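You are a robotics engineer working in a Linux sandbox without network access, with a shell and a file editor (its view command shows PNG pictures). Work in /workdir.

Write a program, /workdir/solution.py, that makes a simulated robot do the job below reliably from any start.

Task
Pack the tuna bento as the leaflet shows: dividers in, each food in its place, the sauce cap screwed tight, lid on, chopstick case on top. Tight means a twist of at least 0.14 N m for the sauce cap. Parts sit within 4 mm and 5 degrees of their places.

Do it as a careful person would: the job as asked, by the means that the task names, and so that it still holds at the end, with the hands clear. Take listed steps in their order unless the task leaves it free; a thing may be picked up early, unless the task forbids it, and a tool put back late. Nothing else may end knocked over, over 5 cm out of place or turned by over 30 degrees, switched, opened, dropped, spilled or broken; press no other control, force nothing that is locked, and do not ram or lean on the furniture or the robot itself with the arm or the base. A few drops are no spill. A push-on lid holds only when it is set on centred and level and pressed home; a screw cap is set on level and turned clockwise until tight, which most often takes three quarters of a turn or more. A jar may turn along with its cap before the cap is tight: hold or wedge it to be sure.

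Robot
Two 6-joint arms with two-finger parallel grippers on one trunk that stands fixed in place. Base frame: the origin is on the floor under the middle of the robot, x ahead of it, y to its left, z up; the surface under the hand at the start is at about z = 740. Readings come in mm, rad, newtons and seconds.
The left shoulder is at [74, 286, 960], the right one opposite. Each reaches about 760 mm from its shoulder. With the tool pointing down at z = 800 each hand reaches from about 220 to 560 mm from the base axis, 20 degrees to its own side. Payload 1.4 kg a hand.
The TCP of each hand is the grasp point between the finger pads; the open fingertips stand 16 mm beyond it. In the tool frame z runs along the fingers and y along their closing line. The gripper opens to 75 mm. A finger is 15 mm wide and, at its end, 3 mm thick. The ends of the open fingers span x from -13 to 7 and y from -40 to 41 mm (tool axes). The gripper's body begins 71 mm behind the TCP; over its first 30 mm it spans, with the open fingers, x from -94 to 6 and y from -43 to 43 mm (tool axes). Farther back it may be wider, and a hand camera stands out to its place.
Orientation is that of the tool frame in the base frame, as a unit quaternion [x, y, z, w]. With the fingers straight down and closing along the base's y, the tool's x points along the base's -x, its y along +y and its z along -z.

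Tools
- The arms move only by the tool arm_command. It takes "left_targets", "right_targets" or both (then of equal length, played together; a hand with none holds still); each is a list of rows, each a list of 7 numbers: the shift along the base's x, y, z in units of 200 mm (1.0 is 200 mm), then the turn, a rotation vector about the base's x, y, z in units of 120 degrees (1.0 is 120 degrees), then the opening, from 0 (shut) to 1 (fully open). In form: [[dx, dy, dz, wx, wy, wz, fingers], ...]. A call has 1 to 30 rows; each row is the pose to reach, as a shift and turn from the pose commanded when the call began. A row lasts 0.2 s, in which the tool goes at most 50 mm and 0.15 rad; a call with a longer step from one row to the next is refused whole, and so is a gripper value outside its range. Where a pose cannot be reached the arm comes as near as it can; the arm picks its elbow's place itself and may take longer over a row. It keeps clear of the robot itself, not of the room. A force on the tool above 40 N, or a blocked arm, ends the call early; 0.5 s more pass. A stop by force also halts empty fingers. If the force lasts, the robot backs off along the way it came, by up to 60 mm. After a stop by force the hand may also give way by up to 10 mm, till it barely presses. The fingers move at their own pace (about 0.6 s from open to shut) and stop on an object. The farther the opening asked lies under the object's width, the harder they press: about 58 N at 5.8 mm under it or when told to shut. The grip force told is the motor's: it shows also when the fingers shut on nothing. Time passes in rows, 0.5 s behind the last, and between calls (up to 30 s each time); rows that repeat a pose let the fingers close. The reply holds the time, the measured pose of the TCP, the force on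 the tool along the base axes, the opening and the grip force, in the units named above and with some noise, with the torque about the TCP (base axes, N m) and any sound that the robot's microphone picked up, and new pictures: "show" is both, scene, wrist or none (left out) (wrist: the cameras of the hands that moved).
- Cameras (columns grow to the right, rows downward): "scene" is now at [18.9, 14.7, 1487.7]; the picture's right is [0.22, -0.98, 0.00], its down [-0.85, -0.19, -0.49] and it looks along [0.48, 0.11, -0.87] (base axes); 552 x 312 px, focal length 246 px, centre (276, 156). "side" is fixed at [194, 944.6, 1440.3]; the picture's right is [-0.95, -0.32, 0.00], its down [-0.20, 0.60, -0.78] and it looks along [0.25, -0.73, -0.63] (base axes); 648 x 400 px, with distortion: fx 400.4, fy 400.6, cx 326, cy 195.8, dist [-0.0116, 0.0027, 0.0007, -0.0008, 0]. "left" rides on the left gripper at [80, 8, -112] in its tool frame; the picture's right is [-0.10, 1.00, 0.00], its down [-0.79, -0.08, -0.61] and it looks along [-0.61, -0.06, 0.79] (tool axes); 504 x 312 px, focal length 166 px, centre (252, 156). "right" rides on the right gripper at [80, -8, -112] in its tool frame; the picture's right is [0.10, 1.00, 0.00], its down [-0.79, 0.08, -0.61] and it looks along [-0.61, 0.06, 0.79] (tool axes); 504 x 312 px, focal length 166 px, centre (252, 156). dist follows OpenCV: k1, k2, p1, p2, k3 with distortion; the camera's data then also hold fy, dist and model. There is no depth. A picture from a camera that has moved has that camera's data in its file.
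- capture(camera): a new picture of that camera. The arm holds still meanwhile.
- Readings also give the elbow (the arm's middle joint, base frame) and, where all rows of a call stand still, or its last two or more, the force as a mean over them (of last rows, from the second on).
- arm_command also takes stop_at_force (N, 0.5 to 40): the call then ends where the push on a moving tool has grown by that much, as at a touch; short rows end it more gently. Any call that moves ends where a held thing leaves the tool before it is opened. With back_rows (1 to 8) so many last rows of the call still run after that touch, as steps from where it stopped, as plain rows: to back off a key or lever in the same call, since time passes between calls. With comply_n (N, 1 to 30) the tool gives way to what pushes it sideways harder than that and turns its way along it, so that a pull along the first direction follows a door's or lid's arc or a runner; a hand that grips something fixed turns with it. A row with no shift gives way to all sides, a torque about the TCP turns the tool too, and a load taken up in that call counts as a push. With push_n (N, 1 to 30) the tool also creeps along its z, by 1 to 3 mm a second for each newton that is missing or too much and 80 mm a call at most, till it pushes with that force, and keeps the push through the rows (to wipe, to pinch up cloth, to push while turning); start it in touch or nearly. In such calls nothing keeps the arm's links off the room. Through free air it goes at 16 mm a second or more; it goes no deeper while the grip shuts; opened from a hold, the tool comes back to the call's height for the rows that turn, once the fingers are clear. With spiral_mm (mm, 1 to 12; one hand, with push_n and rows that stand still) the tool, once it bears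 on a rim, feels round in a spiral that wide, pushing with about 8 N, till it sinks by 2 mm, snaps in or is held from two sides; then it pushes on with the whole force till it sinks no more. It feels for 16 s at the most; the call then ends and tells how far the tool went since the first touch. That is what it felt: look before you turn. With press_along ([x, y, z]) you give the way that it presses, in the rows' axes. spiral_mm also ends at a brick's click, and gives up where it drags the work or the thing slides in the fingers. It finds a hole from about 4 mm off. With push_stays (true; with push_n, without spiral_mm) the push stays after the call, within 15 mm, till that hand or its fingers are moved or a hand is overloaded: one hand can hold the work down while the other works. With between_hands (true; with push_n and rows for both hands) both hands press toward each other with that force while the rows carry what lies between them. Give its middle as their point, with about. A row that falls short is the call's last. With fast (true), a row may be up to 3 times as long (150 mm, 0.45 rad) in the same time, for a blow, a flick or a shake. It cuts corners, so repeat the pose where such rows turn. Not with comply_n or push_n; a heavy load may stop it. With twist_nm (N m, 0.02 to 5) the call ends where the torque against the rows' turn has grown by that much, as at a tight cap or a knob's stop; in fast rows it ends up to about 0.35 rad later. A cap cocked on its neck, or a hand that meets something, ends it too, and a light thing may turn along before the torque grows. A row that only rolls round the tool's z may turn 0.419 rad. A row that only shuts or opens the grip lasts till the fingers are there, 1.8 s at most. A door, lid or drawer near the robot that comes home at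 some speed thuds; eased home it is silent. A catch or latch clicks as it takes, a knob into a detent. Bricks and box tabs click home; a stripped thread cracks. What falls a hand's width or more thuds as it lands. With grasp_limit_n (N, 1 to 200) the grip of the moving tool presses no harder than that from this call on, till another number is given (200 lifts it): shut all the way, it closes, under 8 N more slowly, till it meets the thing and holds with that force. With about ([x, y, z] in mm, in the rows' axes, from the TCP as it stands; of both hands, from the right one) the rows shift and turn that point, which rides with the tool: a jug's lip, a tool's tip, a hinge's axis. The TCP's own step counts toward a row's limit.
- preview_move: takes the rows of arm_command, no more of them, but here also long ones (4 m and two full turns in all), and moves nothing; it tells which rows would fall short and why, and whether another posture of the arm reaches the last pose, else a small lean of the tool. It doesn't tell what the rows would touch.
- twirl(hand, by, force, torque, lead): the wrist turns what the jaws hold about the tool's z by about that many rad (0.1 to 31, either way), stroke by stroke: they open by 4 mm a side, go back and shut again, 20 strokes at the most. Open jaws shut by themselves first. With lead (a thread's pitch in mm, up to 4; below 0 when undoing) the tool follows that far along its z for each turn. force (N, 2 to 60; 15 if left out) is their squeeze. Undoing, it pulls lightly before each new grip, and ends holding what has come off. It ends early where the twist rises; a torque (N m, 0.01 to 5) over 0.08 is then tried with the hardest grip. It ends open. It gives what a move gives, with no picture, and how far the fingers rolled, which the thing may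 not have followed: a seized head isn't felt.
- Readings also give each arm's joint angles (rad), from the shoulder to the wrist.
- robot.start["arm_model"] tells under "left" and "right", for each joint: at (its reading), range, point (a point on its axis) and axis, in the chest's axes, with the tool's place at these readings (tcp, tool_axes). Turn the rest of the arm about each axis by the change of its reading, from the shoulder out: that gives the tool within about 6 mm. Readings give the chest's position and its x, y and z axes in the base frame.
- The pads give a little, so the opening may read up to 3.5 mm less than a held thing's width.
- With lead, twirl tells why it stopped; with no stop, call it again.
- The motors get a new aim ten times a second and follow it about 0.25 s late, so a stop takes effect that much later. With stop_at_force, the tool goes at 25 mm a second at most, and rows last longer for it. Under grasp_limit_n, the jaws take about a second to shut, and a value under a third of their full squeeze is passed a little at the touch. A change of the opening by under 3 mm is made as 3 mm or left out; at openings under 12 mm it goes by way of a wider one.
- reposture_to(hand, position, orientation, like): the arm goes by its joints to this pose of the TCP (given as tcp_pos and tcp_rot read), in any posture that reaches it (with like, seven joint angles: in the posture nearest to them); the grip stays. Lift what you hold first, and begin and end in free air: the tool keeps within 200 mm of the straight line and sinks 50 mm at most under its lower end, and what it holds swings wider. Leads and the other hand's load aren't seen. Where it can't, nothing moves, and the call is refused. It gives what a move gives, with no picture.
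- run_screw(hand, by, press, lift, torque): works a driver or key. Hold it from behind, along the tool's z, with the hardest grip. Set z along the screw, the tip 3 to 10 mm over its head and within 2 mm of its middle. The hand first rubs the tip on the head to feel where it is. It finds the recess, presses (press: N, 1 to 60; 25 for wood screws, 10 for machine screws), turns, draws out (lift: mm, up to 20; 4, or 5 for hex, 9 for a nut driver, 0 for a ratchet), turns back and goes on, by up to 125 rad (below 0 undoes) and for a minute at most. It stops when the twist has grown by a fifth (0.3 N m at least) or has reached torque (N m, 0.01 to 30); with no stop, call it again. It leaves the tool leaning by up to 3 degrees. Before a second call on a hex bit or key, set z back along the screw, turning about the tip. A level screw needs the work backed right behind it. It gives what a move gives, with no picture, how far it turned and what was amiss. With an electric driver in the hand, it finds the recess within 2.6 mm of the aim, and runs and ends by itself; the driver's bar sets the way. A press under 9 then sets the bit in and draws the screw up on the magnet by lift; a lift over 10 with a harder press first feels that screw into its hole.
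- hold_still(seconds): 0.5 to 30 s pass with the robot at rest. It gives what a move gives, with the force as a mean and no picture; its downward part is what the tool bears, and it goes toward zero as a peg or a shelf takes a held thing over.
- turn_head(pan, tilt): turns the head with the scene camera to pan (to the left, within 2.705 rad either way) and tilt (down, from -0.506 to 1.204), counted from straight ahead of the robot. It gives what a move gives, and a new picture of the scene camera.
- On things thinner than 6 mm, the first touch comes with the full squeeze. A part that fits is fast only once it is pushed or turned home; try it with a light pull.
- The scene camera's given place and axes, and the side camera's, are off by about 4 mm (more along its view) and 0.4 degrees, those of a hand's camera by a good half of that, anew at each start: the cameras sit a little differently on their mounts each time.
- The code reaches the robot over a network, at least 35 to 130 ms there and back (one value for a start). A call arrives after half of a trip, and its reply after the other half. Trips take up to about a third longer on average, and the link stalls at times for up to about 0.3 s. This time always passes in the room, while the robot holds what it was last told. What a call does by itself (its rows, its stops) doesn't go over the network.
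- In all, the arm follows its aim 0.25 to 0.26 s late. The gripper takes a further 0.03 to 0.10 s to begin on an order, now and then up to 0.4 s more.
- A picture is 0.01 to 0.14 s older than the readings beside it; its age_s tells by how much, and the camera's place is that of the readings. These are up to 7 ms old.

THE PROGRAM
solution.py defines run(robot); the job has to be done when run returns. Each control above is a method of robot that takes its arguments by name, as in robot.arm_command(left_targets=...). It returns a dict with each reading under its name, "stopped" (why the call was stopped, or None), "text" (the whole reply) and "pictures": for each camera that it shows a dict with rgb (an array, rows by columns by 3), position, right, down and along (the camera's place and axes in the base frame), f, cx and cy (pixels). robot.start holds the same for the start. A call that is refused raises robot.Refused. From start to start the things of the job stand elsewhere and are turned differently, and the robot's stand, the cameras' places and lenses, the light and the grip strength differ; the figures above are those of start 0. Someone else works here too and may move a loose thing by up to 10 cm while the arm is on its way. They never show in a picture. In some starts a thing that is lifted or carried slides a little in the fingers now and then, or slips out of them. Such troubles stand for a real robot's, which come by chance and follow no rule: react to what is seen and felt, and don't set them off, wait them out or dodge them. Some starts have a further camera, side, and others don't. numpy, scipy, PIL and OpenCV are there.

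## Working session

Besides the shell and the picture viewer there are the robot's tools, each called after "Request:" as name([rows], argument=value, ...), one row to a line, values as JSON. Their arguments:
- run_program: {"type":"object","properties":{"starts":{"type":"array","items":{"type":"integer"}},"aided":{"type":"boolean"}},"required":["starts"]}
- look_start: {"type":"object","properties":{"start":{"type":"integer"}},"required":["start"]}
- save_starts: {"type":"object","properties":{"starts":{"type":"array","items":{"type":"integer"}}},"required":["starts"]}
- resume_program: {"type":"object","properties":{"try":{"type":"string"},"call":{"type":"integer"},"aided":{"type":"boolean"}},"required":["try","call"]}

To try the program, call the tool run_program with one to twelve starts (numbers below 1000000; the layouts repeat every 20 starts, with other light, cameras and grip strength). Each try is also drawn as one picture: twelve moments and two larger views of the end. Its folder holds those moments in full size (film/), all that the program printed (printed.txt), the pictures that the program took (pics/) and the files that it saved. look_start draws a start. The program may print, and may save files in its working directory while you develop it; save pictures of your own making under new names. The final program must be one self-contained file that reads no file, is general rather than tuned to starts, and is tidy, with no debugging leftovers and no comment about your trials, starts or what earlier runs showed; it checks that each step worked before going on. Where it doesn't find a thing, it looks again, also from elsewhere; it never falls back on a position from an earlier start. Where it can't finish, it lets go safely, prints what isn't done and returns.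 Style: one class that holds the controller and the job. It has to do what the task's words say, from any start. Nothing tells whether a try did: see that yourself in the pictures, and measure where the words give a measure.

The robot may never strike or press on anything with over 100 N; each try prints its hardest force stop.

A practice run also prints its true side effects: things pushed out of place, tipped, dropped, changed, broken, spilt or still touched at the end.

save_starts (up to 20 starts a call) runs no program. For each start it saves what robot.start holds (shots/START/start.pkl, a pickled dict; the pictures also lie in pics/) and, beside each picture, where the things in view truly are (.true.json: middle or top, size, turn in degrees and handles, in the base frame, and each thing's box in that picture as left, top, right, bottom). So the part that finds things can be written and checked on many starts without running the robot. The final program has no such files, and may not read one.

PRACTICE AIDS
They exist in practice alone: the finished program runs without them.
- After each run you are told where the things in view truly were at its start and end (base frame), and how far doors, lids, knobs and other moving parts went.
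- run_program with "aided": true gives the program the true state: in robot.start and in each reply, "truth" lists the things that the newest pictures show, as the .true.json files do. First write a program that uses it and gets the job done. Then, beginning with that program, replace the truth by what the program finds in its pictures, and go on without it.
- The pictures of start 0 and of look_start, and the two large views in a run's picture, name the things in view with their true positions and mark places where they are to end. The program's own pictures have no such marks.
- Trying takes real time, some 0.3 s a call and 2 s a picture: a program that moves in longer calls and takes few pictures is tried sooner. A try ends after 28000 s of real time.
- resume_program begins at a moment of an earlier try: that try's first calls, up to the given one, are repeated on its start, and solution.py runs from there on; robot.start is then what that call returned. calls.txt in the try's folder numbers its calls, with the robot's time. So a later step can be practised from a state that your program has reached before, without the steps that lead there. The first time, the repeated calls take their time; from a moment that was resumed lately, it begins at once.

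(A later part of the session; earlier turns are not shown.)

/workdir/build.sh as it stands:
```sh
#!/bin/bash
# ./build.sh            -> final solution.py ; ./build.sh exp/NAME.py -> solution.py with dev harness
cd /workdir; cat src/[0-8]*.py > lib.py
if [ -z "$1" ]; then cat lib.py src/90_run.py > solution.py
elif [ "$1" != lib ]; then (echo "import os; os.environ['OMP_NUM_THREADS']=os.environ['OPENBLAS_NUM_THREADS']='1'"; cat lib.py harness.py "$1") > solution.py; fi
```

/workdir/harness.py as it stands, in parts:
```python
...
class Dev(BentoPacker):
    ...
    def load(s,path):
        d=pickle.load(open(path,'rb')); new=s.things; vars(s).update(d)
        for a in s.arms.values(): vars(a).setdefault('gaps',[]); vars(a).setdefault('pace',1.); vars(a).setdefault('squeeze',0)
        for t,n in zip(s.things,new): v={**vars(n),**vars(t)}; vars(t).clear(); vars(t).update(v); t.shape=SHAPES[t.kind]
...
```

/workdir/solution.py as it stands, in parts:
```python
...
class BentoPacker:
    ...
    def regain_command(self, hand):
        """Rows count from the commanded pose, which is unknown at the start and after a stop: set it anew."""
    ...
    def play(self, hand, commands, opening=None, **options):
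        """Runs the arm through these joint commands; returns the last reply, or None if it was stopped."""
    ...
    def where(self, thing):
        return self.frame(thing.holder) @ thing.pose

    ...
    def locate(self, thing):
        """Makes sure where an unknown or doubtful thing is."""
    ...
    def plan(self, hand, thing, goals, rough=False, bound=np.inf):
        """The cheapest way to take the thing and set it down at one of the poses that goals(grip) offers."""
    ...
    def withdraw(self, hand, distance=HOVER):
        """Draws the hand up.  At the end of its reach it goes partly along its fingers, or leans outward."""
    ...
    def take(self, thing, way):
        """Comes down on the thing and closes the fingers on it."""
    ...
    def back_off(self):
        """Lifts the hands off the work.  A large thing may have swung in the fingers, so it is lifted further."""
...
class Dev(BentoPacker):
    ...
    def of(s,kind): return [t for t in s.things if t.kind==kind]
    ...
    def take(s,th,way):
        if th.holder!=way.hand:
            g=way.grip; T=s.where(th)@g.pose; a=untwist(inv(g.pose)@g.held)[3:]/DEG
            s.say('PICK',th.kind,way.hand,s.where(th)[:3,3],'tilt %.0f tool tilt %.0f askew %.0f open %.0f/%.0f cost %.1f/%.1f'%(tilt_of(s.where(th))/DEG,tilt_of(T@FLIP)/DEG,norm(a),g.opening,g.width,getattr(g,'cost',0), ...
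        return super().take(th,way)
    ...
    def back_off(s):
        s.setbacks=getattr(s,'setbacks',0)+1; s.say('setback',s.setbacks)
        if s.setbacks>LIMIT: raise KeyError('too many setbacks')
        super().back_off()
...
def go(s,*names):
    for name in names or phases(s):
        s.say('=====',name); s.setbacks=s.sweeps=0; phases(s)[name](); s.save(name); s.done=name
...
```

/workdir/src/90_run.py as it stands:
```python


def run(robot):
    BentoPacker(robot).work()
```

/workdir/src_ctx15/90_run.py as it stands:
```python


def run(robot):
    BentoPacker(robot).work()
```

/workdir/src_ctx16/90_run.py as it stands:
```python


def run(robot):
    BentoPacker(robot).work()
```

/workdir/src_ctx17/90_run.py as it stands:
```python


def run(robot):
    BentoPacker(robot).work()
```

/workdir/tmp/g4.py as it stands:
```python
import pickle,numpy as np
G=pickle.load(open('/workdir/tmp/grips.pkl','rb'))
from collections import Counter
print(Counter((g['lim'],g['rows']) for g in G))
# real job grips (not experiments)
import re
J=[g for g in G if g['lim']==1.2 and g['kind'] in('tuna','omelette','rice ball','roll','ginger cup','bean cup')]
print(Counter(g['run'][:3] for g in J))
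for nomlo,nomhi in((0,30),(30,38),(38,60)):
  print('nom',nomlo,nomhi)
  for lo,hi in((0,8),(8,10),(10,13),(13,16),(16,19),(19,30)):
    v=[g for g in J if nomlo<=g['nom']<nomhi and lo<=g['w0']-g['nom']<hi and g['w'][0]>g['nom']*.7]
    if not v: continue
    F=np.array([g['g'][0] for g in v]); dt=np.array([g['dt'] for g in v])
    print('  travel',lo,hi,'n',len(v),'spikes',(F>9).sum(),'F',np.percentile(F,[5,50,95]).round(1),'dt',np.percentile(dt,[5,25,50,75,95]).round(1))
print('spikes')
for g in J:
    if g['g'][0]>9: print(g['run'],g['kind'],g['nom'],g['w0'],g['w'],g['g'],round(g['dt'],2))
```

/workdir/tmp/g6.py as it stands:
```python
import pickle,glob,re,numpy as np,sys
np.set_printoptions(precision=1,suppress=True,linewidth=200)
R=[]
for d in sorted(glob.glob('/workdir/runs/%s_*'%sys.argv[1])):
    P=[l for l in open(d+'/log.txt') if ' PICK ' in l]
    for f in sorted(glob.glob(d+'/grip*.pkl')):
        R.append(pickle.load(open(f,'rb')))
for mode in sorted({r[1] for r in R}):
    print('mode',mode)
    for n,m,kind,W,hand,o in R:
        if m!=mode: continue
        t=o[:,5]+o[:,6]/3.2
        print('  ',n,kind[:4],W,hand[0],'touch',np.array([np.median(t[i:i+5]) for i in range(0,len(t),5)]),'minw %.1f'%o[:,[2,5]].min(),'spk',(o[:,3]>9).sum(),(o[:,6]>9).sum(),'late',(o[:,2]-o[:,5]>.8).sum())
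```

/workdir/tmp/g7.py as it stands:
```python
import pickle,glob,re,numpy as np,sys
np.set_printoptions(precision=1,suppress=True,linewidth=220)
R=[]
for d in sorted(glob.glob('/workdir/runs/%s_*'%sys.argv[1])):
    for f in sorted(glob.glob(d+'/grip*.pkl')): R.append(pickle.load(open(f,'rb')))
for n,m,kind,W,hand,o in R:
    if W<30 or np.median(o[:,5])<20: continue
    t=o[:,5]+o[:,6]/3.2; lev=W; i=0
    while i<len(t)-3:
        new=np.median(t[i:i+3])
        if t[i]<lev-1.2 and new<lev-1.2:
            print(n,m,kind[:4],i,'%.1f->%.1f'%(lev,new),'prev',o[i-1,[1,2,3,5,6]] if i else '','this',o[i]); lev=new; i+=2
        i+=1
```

```bash
cd /workdir && for s in 227 247 267; do tail -5 runs/046_start$s/log.txt | cut -c1-200; grep PICK runs/046_start$s/log.txt | cut -c1-120; done; python - <<'E'
import pickle
for s in (227,247,267,307,327,347):
    C=[]
    with open(f'/workdir/runs/046_start{s}/calls.pkl','rb') as f:
        while True:
            try: C.append(pickle.load(f))
            except EOFError: break
    out=[]
    for n,name,kw,r in C:
        if 'grasp_limit_n' in kw or out:
            h='right' if 'right_targets' in kw else 'left'
            if h+'_targets' in kw: out.append('%.1f>%.1f/%.0f'%(kw[h+'_targets'][-1][6]*75,r[h+'_width'],r[h+'_grip_force']))
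    print(s,len(out),' '.join(out[-24:]))
E
```

```text
    axis = tuple(normalize_axis_index(ax, ndim, argname) for ax in axis)
                 ~~~~~~~~~~~~~~~~~~~~^^^^^^^^^^^^^^^^^^^
numpy.exceptions.AxisError: source: axis -1 is out of bounds for array of dimension 0

[57] t=137 PICK tuna right [394.9 -64.7 758.1] tilt 0 tool tilt 0 askew 0 open 64/44 cost 0.1/0.1 -> [394.9 -64.7 758.1]
    axis = tuple(normalize_axis_index(ax, ndim, argname) for ax in axis)
                 ~~~~~~~~~~~~~~~~~~~~^^^^^^^^^^^^^^^^^^^
numpy.exceptions.AxisError: source: axis -1 is out of bounds for array of dimension 0

[56] t=135 PICK tuna right [463.3 -65.  758.2] tilt 0 tool tilt 0 askew 0 open 64/44 cost 0.1/0.1 -> [463.3 -65.  758.2]
    axis = tuple(normalize_axis_index(ax, ndim, argname) for ax in axis)
                 ~~~~~~~~~~~~~~~~~~~~^^^^^^^^^^^^^^^^^^^
numpy.exceptions.AxisError: source: axis -1 is out of bounds for array of dimension 0

[56] t=130 PICK tuna right [397.2 -65.5 758.3] tilt 0 tool tilt 0 askew 0 open 64/44 cost 0.1/0.1 -> [397.2 -65.5 758.3]
227 1 41.8>41.4/7
247 3 52.0>52.1/0 48.0>47.9/0 41.8>42.0/0
267 3 52.0>52.0/0 45.0>45.0/0 41.8>41.8/0
307 3 52.0>52.2/0 48.0>48.1/0 41.8>42.2/0
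327 13 52.0>51.9/0 45.0>44.9/0 41.8>41.2/14 45.0>44.9/0 41.8>42.6/4 45.0>45.6/0 41.8>42.4/4 45.0>45.4/0 41.8>42.3/5 45.0>45.4/0 41.8>42.1/5 45.0>45.2/0 41.8>42.1/0
347 1 41.8>42.2/0
```

```bash
cd /workdir && cat > exp/g5.py <<'E'
class Done(Exception): pass
MODES=[(1,None,1.2),(1,None,1.8),(6,None,1.2),(200,2.2,1.1),(200,2.2,1.6),(200,None,1.1)]
def experiment(s):
    s.quiet=True; n=int(os.getcwd().split('start')[-1]); go(s,'survey'); rng=np.random.default_rng(n); count=[n]
    def grasp(hand,th,g):
        out=[]; arm=s.arms[hand]; W=g.width; mode=count[0]%6; count[0]+=1; lim,pre,d=MODES[mode]
        if arm.command is None: s.regain_command(hand)
        base=arm.command.copy(); home=base
        for rep in range(40):
            s.play(hand,[home],min(g.width+rng.uniform(7,10),g.opening),grasp_limit_n=200)
            home=base+[0,0,0,0,0,rng.uniform(-.05,.05)]; s.play(hand,[home],W+pre if pre else None)
            t=s.robot.t; w0=arm.width; s.play(hand,[home],W-d,grasp_limit_n=lim); r=[w0,s.robot.t-t,arm.width,arm.squeeze]
            t=s.robot.t
            if lim<8: s.play(hand,[home+[0,0,0,0,.002,0],home])
            r+=[s.robot.t-t,arm.width,arm.squeeze,W]; out.append(r)
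            if max(r[3],r[6])<.7: W-=.6
            if W<g.width-7: break
            if arm.command is None: s.regain_command(hand)
        pickle.dump((n,mode,th.kind,g.width,hand,np.array(out)),open('grip%d.pkl'%count[0],'wb')); s.play(hand,[home],g.opening,grasp_limit_n=200); raise Done
    s.grasp=grasp
    for kind in ('tuna','omelette','tuna','omelette','tuna'):
        ths=[t for t in s.of(kind) if t.pose is not None and not t.doubtful and not t.tries]
        ways=[(s.plan(h,t,lambda g:(s.where(t)[None],np.array([6.*(g.width<28)])),False,8),t) for t in ths for h in ['right','left']]
        ways=[w for w in ways if w[0]]
        if not ways: continue
        w,th=min(ways,key=lambda w:w[0].cost); th.tries=1
        try: s.take(th,w)
        except Done: s.withdraw(w.hand)
        except RuntimeError as e: print(e); s.back_off()
E
./build.sh exp/g5.py && python -c "import ast;ast.parse(open('solution.py').read())"
```

```text
(no output)
```

Request:
run_program(starts=[200,202,205,206,209,210,213], aided=true)

```text
start 200: the program ran to its end; ended at 893 s after 774 calls; force stops 0; side effects: bento egg0 broken; bento egg1 broken; bento tuna1 broken; picture: runs/054_start200/film.png
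truly, at the start (base frame, mm): bento box middle [547.0, 22.0, 775.0], turned -180.0 degrees; long divider middle [393.0, 70.0, 767.0], turned -90.0 degrees; bento lid middle [427.0, 489.0, 761.0], turned -2.0 degrees; short divider middle [355.0, 70.0, 767.0], turned -90.0 degrees; short divider middle [317.0, 70.0, 767.0], turned -90.0 degrees; rice ball middle [645.0, -111.0, 754.0], turned 19.0 degrees; omelette slice middle [560.0, -255.0, 761.0], turned -90.0 degrees; cucumber roll middle [280.0, -327.0, 758.0], turned -169.0 degrees; rice ball middle [650.0, -187.0, 755.0], turned 32.0 degrees; omelette slice middle [502.0, -339.0, 761.0], turned 98.0 degrees; cucumber roll middle [364.0, -145.0, 762.0], turned 75.0 degrees; seared tuna slice middle [410.0, -252.0, 758.0], turned -47.0 degrees; seared tuna slice middle [480.0, -215.0, 758.0], turned -90.0 degrees; seared tuna slice middle [560.0, -315.0, 758.0], turned -20.0 degrees; bean cup middle [575.0, -388.0, 757.0], turned -12.0 degrees; ginger cup middle [327.0, -72.0, 763.0], turned -1.0 degrees
truly, at the end (base frame, mm): bento box middle [547.0, 22.0, 775.0], turned -180.0 degrees; long divider middle [393.0, 70.0, 767.0], turned -90.0 degrees; bento lid middle [427.0, 489.0, 761.0], turned -2.0 degrees; short divider middle [355.0, 70.0, 767.0], turned -90.0 degrees; short divider middle [317.0, 70.0, 767.0], turned -90.0 degrees; rice ball middle [645.0, -111.0, 754.0], turned 19.0 degrees; omelette slice middle [556.0, -261.0, 761.0], turned -88.0 degrees; cucumber roll middle [278.0, -327.0, 757.0], turned -165.0 degrees; rice ball middle [650.0, -187.0, 755.0], turned 32.0 degrees; omelette slice middle [497.0, -338.0, 761.0], turned 100.0 degrees; cucumber roll middle [364.0, -145.0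, 762.0], turned 75.0 degrees; seared tuna slice middle [413.0, -259.0, 758.0], turned -46.0 degrees; seared tuna slice middle [479.0, -211.0, 758.0], turned -91.0 degrees; seared tuna slice middle [565.0, -314.0, 758.0], turned -19.0 degrees; bean cup middle [575.0, -387.0, 753.0], turned -15.0 degrees; ginger cup middle [327.0, -72.0, 763.0], turned -1.0 degrees
[774] t=893 done survey  real 1286 cpu 34

start 202: the program ran to its end; ended at 865 s after 761 calls; force stops 0; side effects: bento egg0 broken; bento tuna0 broken; picture: runs/054_start202/film.png
truly, at the start (base frame, mm): bento box middle [511.0, 63.0, 775.0], turned 166.0 degrees; long divider middle [343.0, 20.0, 767.0], turned -90.0 degrees; bento lid middle [440.0, 440.0, 761.0], turned 128.0 degrees; short divider middle [305.0, 20.0, 767.0], turned -90.0 degrees; short divider middle [267.0, 20.0, 767.0], turned -90.0 degrees; rice ball middle [586.0, -246.0, 754.0], turned -179.0 degrees; omelette slice middle [506.0, -267.0, 761.0], turned -69.0 degrees; cucumber roll middle [288.0, -438.0, 756.0], turned 46.0 degrees; rice ball middle [502.0, -103.0, 764.0], turned -106.0 degrees; omelette slice middle [540.0, -323.0, 761.0], turned -22.0 degrees; cucumber roll middle [419.0, -438.0, 756.0], turned -163.0 degrees; seared tuna slice middle [252.0, -195.0, 758.0], turned 42.0 degrees; seared tuna slice middle [388.0, -266.0, 758.0], turned 99.0 degrees; seared tuna slice middle [415.0, -386.0, 758.0], turned 88.0 degrees; bean cup middle [275.0, -375.0, 763.0], turned -39.0 degrees; ginger cup middle [352.0, -336.0, 763.0], turned -116.0 degrees
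truly, at the end (base frame, mm): bento box middle [511.0, 63.0, 775.0], turned 166.0 degrees; long divider middle [343.0, 20.0, 767.0], turned -90.0 degrees; bento lid middle [440.0, 440.0, 761.0], turned 128.0 degrees; short divider middle [305.0, 20.0, 767.0], turned -90.0 degrees; short divider middle [267.0, 20.0, 767.0], turned -90.0 degrees; rice ball middle [586.0, -246.0, 754.0], turned -179.0 degrees; omelette slice middle [509.0, -267.0, 761.0], turned -70.0 degrees; cucumber roll middle [289.0, -436.0, 752.0], turned 45.0 degrees; rice ball middle [502.0, -103.0, 764.0], turned -106.0 degrees; omelette slice middle [549.0, -321.0, 761.0], turned -21.0 degrees; cucumber roll middle [420.0, -436.0, 752.0], turned -165.0 degrees; seared tuna slice middle [254.0, -194.0, 758.0], turned 44.0 degrees; seared tuna slice middle [387.0, -269.0, 758.0], turned 98.0 degrees; seared tuna slice middle [410.0, -382.0, 758.0], turned 87.0 degrees; bean cup middle [275.0, -375.0, 763.0], turned -39.0 degrees; ginger cup middle [352.0, -336.0, 763.0], turned -116.0 degrees
[761] t=865 done survey  real 1221 cpu 33

start 205: the program ran to its end; ended at 921 s after 770 calls; force stops 0; side effects: bento egg0 broken; bento egg1 broken; bento tuna0 broken; bento tuna2 broken; picture: runs/054_start205/film.png
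truly, at the start (base frame, mm): bento box middle [636.0, 55.0, 775.0], turned -81.0 degrees; long divider middle [443.0, 70.0, 767.0], turned -90.0 degrees; bento lid middle [483.0, 439.0, 761.0], turned 9.0 degrees; short divider middle [405.0, 70.0, 767.0], turned -90.0 degrees; short divider middle [367.0, 70.0, 767.0], turned -90.0 degrees; rice ball middle [610.0, -161.0, 764.0], turned 117.0 degrees; omelette slice middle [637.0, -243.0, 761.0], turned -17.0 degrees; cucumber roll middle [367.0, -297.0, 762.0], turned 114.0 degrees; rice ball middle [687.0, -306.0, 760.0], turned 68.0 degrees; omelette slice middle [610.0, -315.0, 761.0], turned -90.0 degrees; cucumber roll middle [645.0, -381.0, 758.0], turned 115.0 degrees; seared tuna slice middle [373.0, -55.0, 758.0], turned -73.0 degrees; seared tuna slice middle [530.0, -215.0, 758.0], turned -90.0 degrees; seared tuna slice middle [531.0, -306.0, 758.0], turned -148.0 degrees; bean cup middle [487.0, -108.0, 763.0], turned -155.0 degrees; ginger cup middle [437.0, -385.0, 758.0], turned 140.0 degrees
truly, at the end (base frame, mm): bento box middle [638.0, 55.0, 775.0], turned -81.0 degrees; long divider middle [443.0, 70.0, 767.0], turned -90.0 degrees; bento lid middle [483.0, 439.0, 761.0], turned 9.0 degrees; short divider middle [405.0, 70.0, 767.0], turned -90.0 degrees; short divider middle [367.0, 70.0, 767.0], turned -90.0 degrees; rice ball middle [610.0, -161.0, 764.0], turned 117.0 degrees; omelette slice middle [632.0, -248.0, 761.0], turned -18.0 degrees; cucumber roll middle [367.0, -297.0, 762.0], turned 114.0 degrees; rice ball middle [691.0, -306.0, 759.0], turned 69.0 degrees; omelette slice middle [612.0, -307.0, 761.0], turned -88.0 degrees; cucumber roll middle [645.0, -384.0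, 757.0], turned 110.0 degrees; seared tuna slice middle [366.0, -55.0, 758.0], turned -72.0 degrees; seared tuna slice middle [529.0, -222.0, 758.0], turned -87.0 degrees; seared tuna slice middle [527.0, -290.0, 758.0], turned -148.0 degrees; bean cup middle [487.0, -108.0, 763.0], turned -155.0 degrees; ginger cup middle [437.0, -387.0, 757.0], turned 137.0 degrees
[770] t=921 done survey  real 1454 cpu 36

start 206: the program ran to its end; ended at 1021 s after 836 calls; force stops 0; side effects: bento egg1 broken; picture: runs/054_start206/film.png
truly, at the start (base frame, mm): bento box middle [565.0, 139.0, 777.0], turned -91.0 degrees; long divider middle [438.0, 140.0, 767.0], turned -91.0 degrees; bento lid middle [603.0, 518.0, 761.0], turned 32.0 degrees; short divider middle [400.0, 140.0, 767.0], turned -91.0 degrees; short divider middle [362.0, 141.0, 767.0], turned -91.0 degrees; rice ball middle [677.0, -285.0, 760.0], turned -68.0 degrees; omelette slice middle [496.0, -279.0, 761.0], turned -54.0 degrees; cucumber roll middle [488.0, -116.0, 762.0], turned -118.0 degrees; rice ball middle [694.0, 53.0, 754.0], turned 68.0 degrees; omelette slice middle [603.0, -273.0, 761.0], turned 148.0 degrees; cucumber roll middle [309.0, -259.0, 755.0], turned 85.0 degrees; seared tuna slice middle [501.0, -53.0, 758.0], turned -125.0 degrees; seared tuna slice middle [614.0, -195.0, 758.0], turned 66.0 degrees; seared tuna slice middle [546.0, -171.0, 758.0], turned -4.0 degrees; bean cup middle [358.0, -192.0, 763.0], turned -67.0 degrees; ginger cup middle [400.0, -262.0, 763.0], turned -169.0 degrees
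truly, at the end (base frame, mm): bento box middle [566.0, 139.0, 777.0], turned -91.0 degrees; long divider middle [439.0, 140.0, 767.0], turned -91.0 degrees; bento lid middle [603.0, 519.0, 761.0], turned 32.0 degrees; short divider middle [401.0, 140.0, 767.0], turned -91.0 degrees; short divider middle [363.0, 141.0, 767.0], turned -91.0 degrees; rice ball middle [680.0, -285.0, 760.0], turned -71.0 degrees; omelette slice middle [503.0, -279.0, 761.0], turned -52.0 degrees; cucumber roll middle [488.0, -115.0, 762.0], turned -118.0 degrees; rice ball middle [694.0, 53.0, 754.0], turned 68.0 degrees; omelette slice middle [608.0, -275.0, 761.0], turned 151.0 degrees; cucumber roll middle [309.0, -259.0, 755.0], turned 85.0 degrees; seared tuna slice middle [501.0, -47.0, 758.0], turned -125.0 degrees; seared tuna slice middle [614.0, -187.0, 758.0], turned 65.0 degrees; seared tuna slice middle [552.0, -167.0, 758.0], turned -4.0 degrees; bean cup middle [359.0, -192.0, 763.0], turned -67.0 degrees; ginger cup middle [400.0, -262.0, 763.0], turned -169.0 degrees
[836] t=1021 done survey  real 1553 cpu 30

start 209: the program ran to its end; ended at 798 s after 638 calls; force stops 0; side effects: bento egg0 broken; bento tuna0 broken; bento tuna2 broken; picture: runs/054_start209/film.png
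truly, at the start (base frame, mm): bento box middle [594.0, 48.0, 777.0], turned 93.0 degrees; long divider middle [443.0, 20.0, 767.0], turned -90.0 degrees; bento lid middle [535.0, 408.0, 761.0], turned 70.0 degrees; short divider middle [405.0, 20.0, 767.0], turned -90.0 degrees; short divider middle [367.0, 20.0, 767.0], turned -90.0 degrees; rice ball middle [703.0, -304.0, 754.0], turned 133.0 degrees; omelette slice middle [610.0, -305.0, 761.0], turned -90.0 degrees; cucumber roll middle [367.0, -351.0, 762.0], turned -24.0 degrees; rice ball middle [558.0, -446.0, 755.0], turned -78.0 degrees; omelette slice middle [610.0, -365.0, 761.0], turned -90.0 degrees; cucumber roll middle [363.0, -148.0, 762.0], turned -31.0 degrees; seared tuna slice middle [439.0, -235.0, 758.0], turned 55.0 degrees; seared tuna slice middle [595.0, -262.0, 758.0], turned -70.0 degrees; seared tuna slice middle [531.0, -348.0, 758.0], turned -28.0 degrees; bean cup middle [657.0, -435.0, 758.0], turned 76.0 degrees; ginger cup middle [364.0, -214.0, 763.0], turned 103.0 degrees
truly, at the end (base frame, mm): bento box middle [594.0, 48.0, 777.0], turned 93.0 degrees; long divider middle [443.0, 20.0, 767.0], turned -90.0 degrees; bento lid middle [535.0, 408.0, 761.0], turned 70.0 degrees; short divider middle [405.0, 20.0, 767.0], turned -90.0 degrees; short divider middle [367.0, 20.0, 767.0], turned -90.0 degrees; rice ball middle [703.0, -304.0, 754.0], turned 133.0 degrees; omelette slice middle [613.0, -315.0, 761.0], turned -92.0 degrees; cucumber roll middle [367.0, -351.0, 762.0], turned -24.0 degrees; rice ball middle [558.0, -446.0, 755.0], turned -78.0 degrees; omelette slice middle [612.0, -361.0, 761.0], turned -89.0 degrees; cucumber roll middle [363.0, -148.0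, 762.0], turned -31.0 degrees; seared tuna slice middle [439.0, -232.0, 758.0], turned 53.0 degrees; seared tuna slice middle [543.0, -292.0, 758.0], turned -70.0 degrees; seared tuna slice middle [535.0, -355.0, 758.0], turned -28.0 degrees; bean cup middle [657.0, -436.0, 758.0], turned 74.0 degrees; ginger cup middle [364.0, -214.0, 763.0], turned 103.0 degrees
[638] t=798 done survey  real 1168 cpu 33

start 210: the program ran to its end; ended at 1015 s after 878 calls; force stops 0; side effects: bento egg1 broken; bento tuna0 broken; picture: runs/054_start210/film.png
truly, at the start (base frame, mm): bento box middle [625.0, 52.0, 777.0], turned -91.0 degrees; long divider middle [498.0, 53.0, 767.0], turned -91.0 degrees; bento lid middle [534.0, 442.0, 761.0], turned 82.0 degrees; short divider middle [460.0, 53.0, 767.0], turned -91.0 degrees; short divider middle [422.0, 54.0, 767.0], turned -91.0 degrees; rice ball middle [643.0, -121.0, 764.0], turned 156.0 degrees; omelette slice middle [560.0, -352.0, 761.0], turned 30.0 degrees; cucumber roll middle [383.0, -68.0, 758.0], turned -99.0 degrees; rice ball middle [738.0, -346.0, 754.0], turned 3.0 degrees; omelette slice middle [625.0, -345.0, 761.0], turned 129.0 degrees; cucumber roll middle [480.0, -173.0, 762.0], turned -135.0 degrees; seared tuna slice middle [579.0, -129.0, 758.0], turned -114.0 degrees; seared tuna slice middle [553.0, -285.0, 758.0], turned 39.0 degrees; seared tuna slice middle [653.0, -281.0, 758.0], turned 8.0 degrees; bean cup middle [443.0, -258.0, 763.0], turned -95.0 degrees; ginger cup middle [392.0, -255.0, 763.0], turned 175.0 degrees
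truly, at the end (base frame, mm): bento box middle [625.0, 52.0, 777.0], turned -91.0 degrees; long divider middle [498.0, 53.0, 767.0], turned -91.0 degrees; bento lid middle [534.0, 442.0, 761.0], turned 82.0 degrees; short divider middle [460.0, 53.0, 767.0], turned -91.0 degrees; short divider middle [422.0, 54.0, 767.0], turned -91.0 degrees; rice ball middle [643.0, -121.0, 764.0], turned 156.0 degrees; omelette slice middle [564.0, -344.0, 761.0], turned 30.0 degrees; cucumber roll middle [381.0, -68.0, 757.0], turned -104.0 degrees; rice ball middle [738.0, -346.0, 754.0], turned 3.0 degrees; omelette slice middle [626.0, -342.0, 761.0], turned 130.0 degrees; cucumber roll middle [480.0, -173.0, 762.0], turned -135.0 degrees; seared tuna slice middle [581.0, -118.0, 758.0], turned -114.0 degrees; seared tuna slice middle [555.0, -281.0, 758.0], turned 39.0 degrees; seared tuna slice middle [658.0, -284.0, 758.0], turned 7.0 degrees; bean cup middle [443.0, -258.0, 763.0], turned -95.0 degrees; ginger cup middle [392.0, -255.0, 763.0], turned 175.0 degrees
[878] t=1016 done survey  real 1838 cpu 31

start 213: the program ran to its end; ended at 914 s after 759 calls; force stops 0; side effects: bento tuna0 broken; bento tuna1 broken; picture: runs/054_start213/film.png
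truly, at the start (base frame, mm): bento box middle [506.0, 69.0, 775.0], turned -13.0 degrees; long divider middle [343.0, 20.0, 767.0], turned -90.0 degrees; bento lid middle [418.0, 441.0, 761.0], turned -178.0 degrees; short divider middle [305.0, 20.0, 767.0], turned -90.0 degrees; short divider middle [267.0, 20.0, 767.0], turned -90.0 degrees; rice ball middle [596.0, -368.0, 755.0], turned 5.0 degrees; omelette slice middle [486.0, -332.0, 761.0], turned 89.0 degrees; cucumber roll middle [440.0, -143.0, 762.0], turned -164.0 degrees; rice ball middle [602.0, -179.0, 754.0], turned -78.0 degrees; omelette slice middle [517.0, -395.0, 761.0], turned -95.0 degrees; cucumber roll middle [357.0, -343.0, 762.0], turned 163.0 degrees; seared tuna slice middle [369.0, -142.0, 758.0], turned 101.0 degrees; seared tuna slice middle [430.0, -265.0, 758.0], turned -90.0 degrees; seared tuna slice middle [430.0, -325.0, 758.0], turned -90.0 degrees; bean cup middle [287.0, -280.0, 763.0], turned 65.0 degrees; ginger cup middle [427.0, -433.0, 758.0], turned 48.0 degrees
truly, at the end (base frame, mm): bento box middle [507.0, 69.0, 775.0], turned -13.0 degrees; long divider middle [343.0, 20.0, 767.0], turned -90.0 degrees; bento lid middle [418.0, 441.0, 761.0], turned -178.0 degrees; short divider middle [305.0, 20.0, 767.0], turned -90.0 degrees; short divider middle [267.0, 20.0, 767.0], turned -90.0 degrees; rice ball middle [596.0, -368.0, 755.0], turned 5.0 degrees; omelette slice middle [484.0, -327.0, 761.0], turned 89.0 degrees; cucumber roll middle [440.0, -143.0, 762.0], turned -164.0 degrees; rice ball middle [602.0, -179.0, 754.0], turned -78.0 degrees; omelette slice middle [517.0, -400.0, 761.0], turned -95.0 degrees; cucumber roll middle [357.0, -343.0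, 762.0], turned 163.0 degrees; seared tuna slice middle [364.0, -136.0, 758.0], turned 100.0 degrees; seared tuna slice middle [427.0, -261.0, 758.0], turned -91.0 degrees; seared tuna slice middle [425.0, -319.0, 758.0], turned -92.0 degrees; bean cup middle [287.0, -280.0, 763.0], turned 65.0 degrees; ginger cup middle [427.0, -435.0, 758.0], turned 45.0 degrees
[759] t=914 done survey  real 1458 cpu 35
```

```bash
cd /workdir && cat > tmp/g8.py <<'E'
import pickle,glob,re,numpy as np,sys
np.set_printoptions(precision=1,suppress=True,linewidth=220)
R=[]
for d in sorted(glob.glob('/workdir/runs/%s_*'%sys.argv[1])):
    for f in sorted(glob.glob(d+'/grip*.pkl')): R.append(pickle.load(open(f,'rb')))
for mode in sorted({r[1] for r in R}):
    print('mode',mode)
    for n,m,kind,W,hand,o in R:
        if m!=mode: continue
        F=np.maximum(o[:,3],o[:,6]); first=np.r_[np.flatnonzero(F<.7),len(o)][0]
        ok=o[:max(first,1)]
        print('  ',n,kind[:4],int(W),'n',len(o),'first loose',first,'Wend %.1f'%o[-1,7],'F',np.percentile(ok[:,6],[0,50,100]),'ev',*[o[i,[0,1,2,3,5,6]] for i in range(max(first-1,0),min(first+1,len(o)))] if first<len(o) else '')
E
python tmp/g8.py 054
```

```text
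mode 0
   200 tuna 44 n 40 first loose 39 Wend 44.0 F [1.  2.8 8.6] ev [52.4  1.2 42.9  2.9 42.9  2.8] [50.9  1.2 44.1  0.3 44.1  0.5]
   202 tuna 44 n 40 first loose 40 Wend 44.0 F [0.5 2.7 8.1] ev
   206 tuna 44 n 40 first loose 40 Wend 44.0 F [0.7 2.9 7.4] ev
   209 omel 26 n 40 first loose 40 Wend 26.0 F [ 0.4  4.2 13.5] ev
   210 tuna 44 n 40 first loose 8 Wend 43.4 F [1.2 2.2 4. ] ev [53.3  1.2 43.7  1.2 43.7  1.3] [53.6  1.2 43.7  0.5 43.7  0.5]
   213 omel 42 n 40 first loose 40 Wend 42.0 F [0.5 3.  6.2] ev
mode 1
   202 omel 42 n 40 first loose 40 Wend 42.0 F [0.5 3.2 5.7] ev
   205 tuna 44 n 40 first loose 40 Wend 44.0 F [0.2 2.8 9.8] ev
   209 tuna 44 n 40 first loose 1 Wend 39.8 F [0.5 0.5 0.5] ev [53.6  1.4 43.6  1.  43.6  0.5] [52.6  2.1 42.8  0.1 42.8  0. ]
   210 omel 42 n 40 first loose 40 Wend 42.0 F [ 0.2  2.8 10.2] ev
   213 tuna 44 n 40 first loose 40 Wend 44.0 F [1.1 2.6 5.4] ev
mode 2
   200 tuna 44 n 31 first loose 3 Wend 37.4 F [0.1 5.8 7.7] ev [52.8  1.4 38.4 26.4 42.9  0.1] [52.8  1.3 41.4  0.  41.4  0.2]
   202 tuna 44 n 22 first loose 0 Wend 37.4 F [0. 0. 0.] ev [53.2  1.3 44.1  0.  44.1  0. ]
   205 omel 42 n 40 first loose 20 Wend 39.0 F [2.4 5.3 9.5] ev [49.6  1.1 41.1  2.4 41.1  2.4] [51.1  1.2 42.2  0.1 42.2  0.6]
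   206 tuna 44 n 40 first loose 13 Wend 43.4 F [1.9 4.7 6.7] ev [52.8  1.3 43.2  2.  43.2  1.9] [54.1  1.4 44.2  0.  44.2  0.1]
   209 omel 26 n 34 first loose 14 Wend 19.4 F [2.8 6.9 9.6] ev [34.8  1.2 25.2  2.6 25.2  2.8] [35.2  1.2 26.4  0.1 26.4  0.1]
   210 tuna 44 n 40 first loose 1 Wend 39.2 F [5.7 5.7 5.7] ev [53.3  1.1 41.9  5.9 41.9  5.7] [53.   1.5 42.8  0.1 42.8  0.1]
mode 3
   200 omel 42 n 28 first loose 8 Wend 35.4 F [3.6 7.3 7.7] ev [44.1  1.3 39.9  7.7 39.9  7.7] [44.1  1.  41.   0.1 41.   0.1]
   205 tuna 44 n 33 first loose 11 Wend 37.4 F [2.2 7.  8.2] ev [46.2  1.3 41.8  7.7 41.8  7.7] [45.9  1.  42.5  0.1 42.5  0.1]
   206 omel 42 n 40 first loose 40 Wend 42.0 F [1.5 4.2 7.6] ev
   210 omel 42 n 40 first loose 28 Wend 37.2 F [1.7 6.4 7.5] ev [44.6  1.6 40.9  2.9 40.9  2.9] [44.   1.3 41.2  0.1 41.2  0.1]
   213 tuna 44 n 21 first loose 0 Wend 37.4 F [0.1 0.1 0.1] ev [45.9  1.3 43.4  0.1 43.4  0.1]
mode 4
   200 tuna 44 n 40 first loose 40 Wend 44.0 F [3.9 7.2 8.1] ev
   202 tuna 44 n 40 first loose 40 Wend 44.0 F [3.5 6.5 7.3] ev
   205 omel 26 n 40 first loose 14 Wend 23.0 F [ 4.8  5.8 11.9] ev [27.8  0.8 24.8  5.8 24.8  5.8] [27.8  1.7 24.4  0.  24.4  0. ]
   206 tuna 44 n 40 first loose 40 Wend 44.0 F [ 3.2  7.2 11.4] ev
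   210 tuna 44 n 40 first loose 40 Wend 44.0 F [3.1 6.5 7.7] ev
   213 omel 42 n 40 first loose 40 Wend 42.0 F [3.6 7.8 9.4] ev
mode 5
   200 omel 42 n 40 first loose 23 Wend 36.0 F [2.5 7.  7.6] ev [50.9  1.4 39.9  7.2 39.9  7.2] [50.9  1.  41.4  0.3 41.4  0.3]
   202 omel 42 n 19 first loose 5 Wend 35.4 F [2.4 6.4 6.8] ev [51.8  1.4 39.9  6.8 39.9  6.8] [50.   1.4 40.6  0.1 40.6  0.1]
   205 tuna 44 n 31 first loose 8 Wend 37.4 F [2.2 5.  7.8] ev [52.2  1.2 42.2  7.2 42.2  7.2] [54.   1.1 43.3  0.2 43.3  0.2]
   206 omel 42 n 40 first loose 37 Wend 40.8 F [ 1.6  6.4 11.1] ev [48.9  1.  40.   6.7 40.   6.7] [49.9  1.6 40.3  0.  40.3  0. ]
   209 tuna 44 n 20 first loose 3 Wend 37.4 F [ 5.7  6.2 22.7] ev [51.2  0.8 37.4 22.7 37.4 22.7] [53.6  1.  42.6  0.1 42.6  0.1]
   213 tuna 44 n 40 first loose 28 Wend 39.8 F [1.4 6.1 7.5] ev [52.1  1.  42.   6.1 42.   6.1] [52.1  1.8 43.4  0.  43.4  0. ]
```

```bash
cd /workdir && cat > exp/g6.py <<'E'
class Done(Exception): pass
MODES=[(1.2,99),(1.2,1.5),(.7,1.5),(1.2,0)]
def experiment(s):
    s.quiet=True; n=int(os.getcwd().split('start')[-1]); go(s,'survey'); rng=np.random.default_rng(n); count=[n]; data={}
    def grasp(hand,th,g):
        if th.number not in data: data[th.number]=[count[0]%4,g.width,g.width,[]]; count[0]+=1
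        mode,W0,W,out=data[th.number]; arm=s.arms[hand]; d,need=MODES[mode]
        if g.width!=W0: raise Done
        if arm.command is None: s.regain_command(hand)
        base=arm.command.copy(); home=base; loose=0
        for rep in range(33):
            s.play(hand,[home],min(g.width+rng.uniform(7,12),g.opening))
            home=base+[0,0,0,0,0,rng.uniform(-.05,.05)]; s.play(hand,[home])
            t=s.robot.t; w0=arm.width; s.play(hand,[home],W-d,grasp_limit_n=1); r=[w0,s.robot.t-t,arm.width,arm.squeeze]
            t=s.robot.t; s.play(hand,[home+[0,0,0,0,.002,0],home,home],0 if arm.squeeze>=need else None)
            r+=[s.robot.t-t,arm.width,arm.squeeze,W]; out.append(r)
            loose=loose+1 if r[3]<.7 else 0
            if loose>2: W-=.6
            if W<g.width-4: break
            if arm.command is None: s.regain_command(hand)
        data[th.number][2]=W
        pickle.dump((n,mode,th.kind,g.width,hand,np.array(out)),open('grip%d.pkl'%th.number,'wb')); s.play(hand,[home],g.opening); raise Done
    s.grasp=grasp
    for k in range(2):
      for th in s.of('tuna')+s.of('omelette'):
        try:
            if k: th.doubtful=True; s.locate(th)
            if th.pose is None: continue
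            th.shunned=[]
            ways=[w for w in [s.plan(h,th,lambda g:(s.where(th)[None],np.array([6.*(g.width<28)])),False,8) for h in ['right','left']] if w]
            if not ways: continue
            w=min(ways,key=lambda w:w.cost); s.take(th,w)
        except Done: s.withdraw(w.hand)
        except RuntimeError as e: print(e); s.setbacks=0; s.back_off()
E
./build.sh exp/g6.py && python -c "import ast;ast.parse(open('solution.py').read())"
```

```text
(no output)
```

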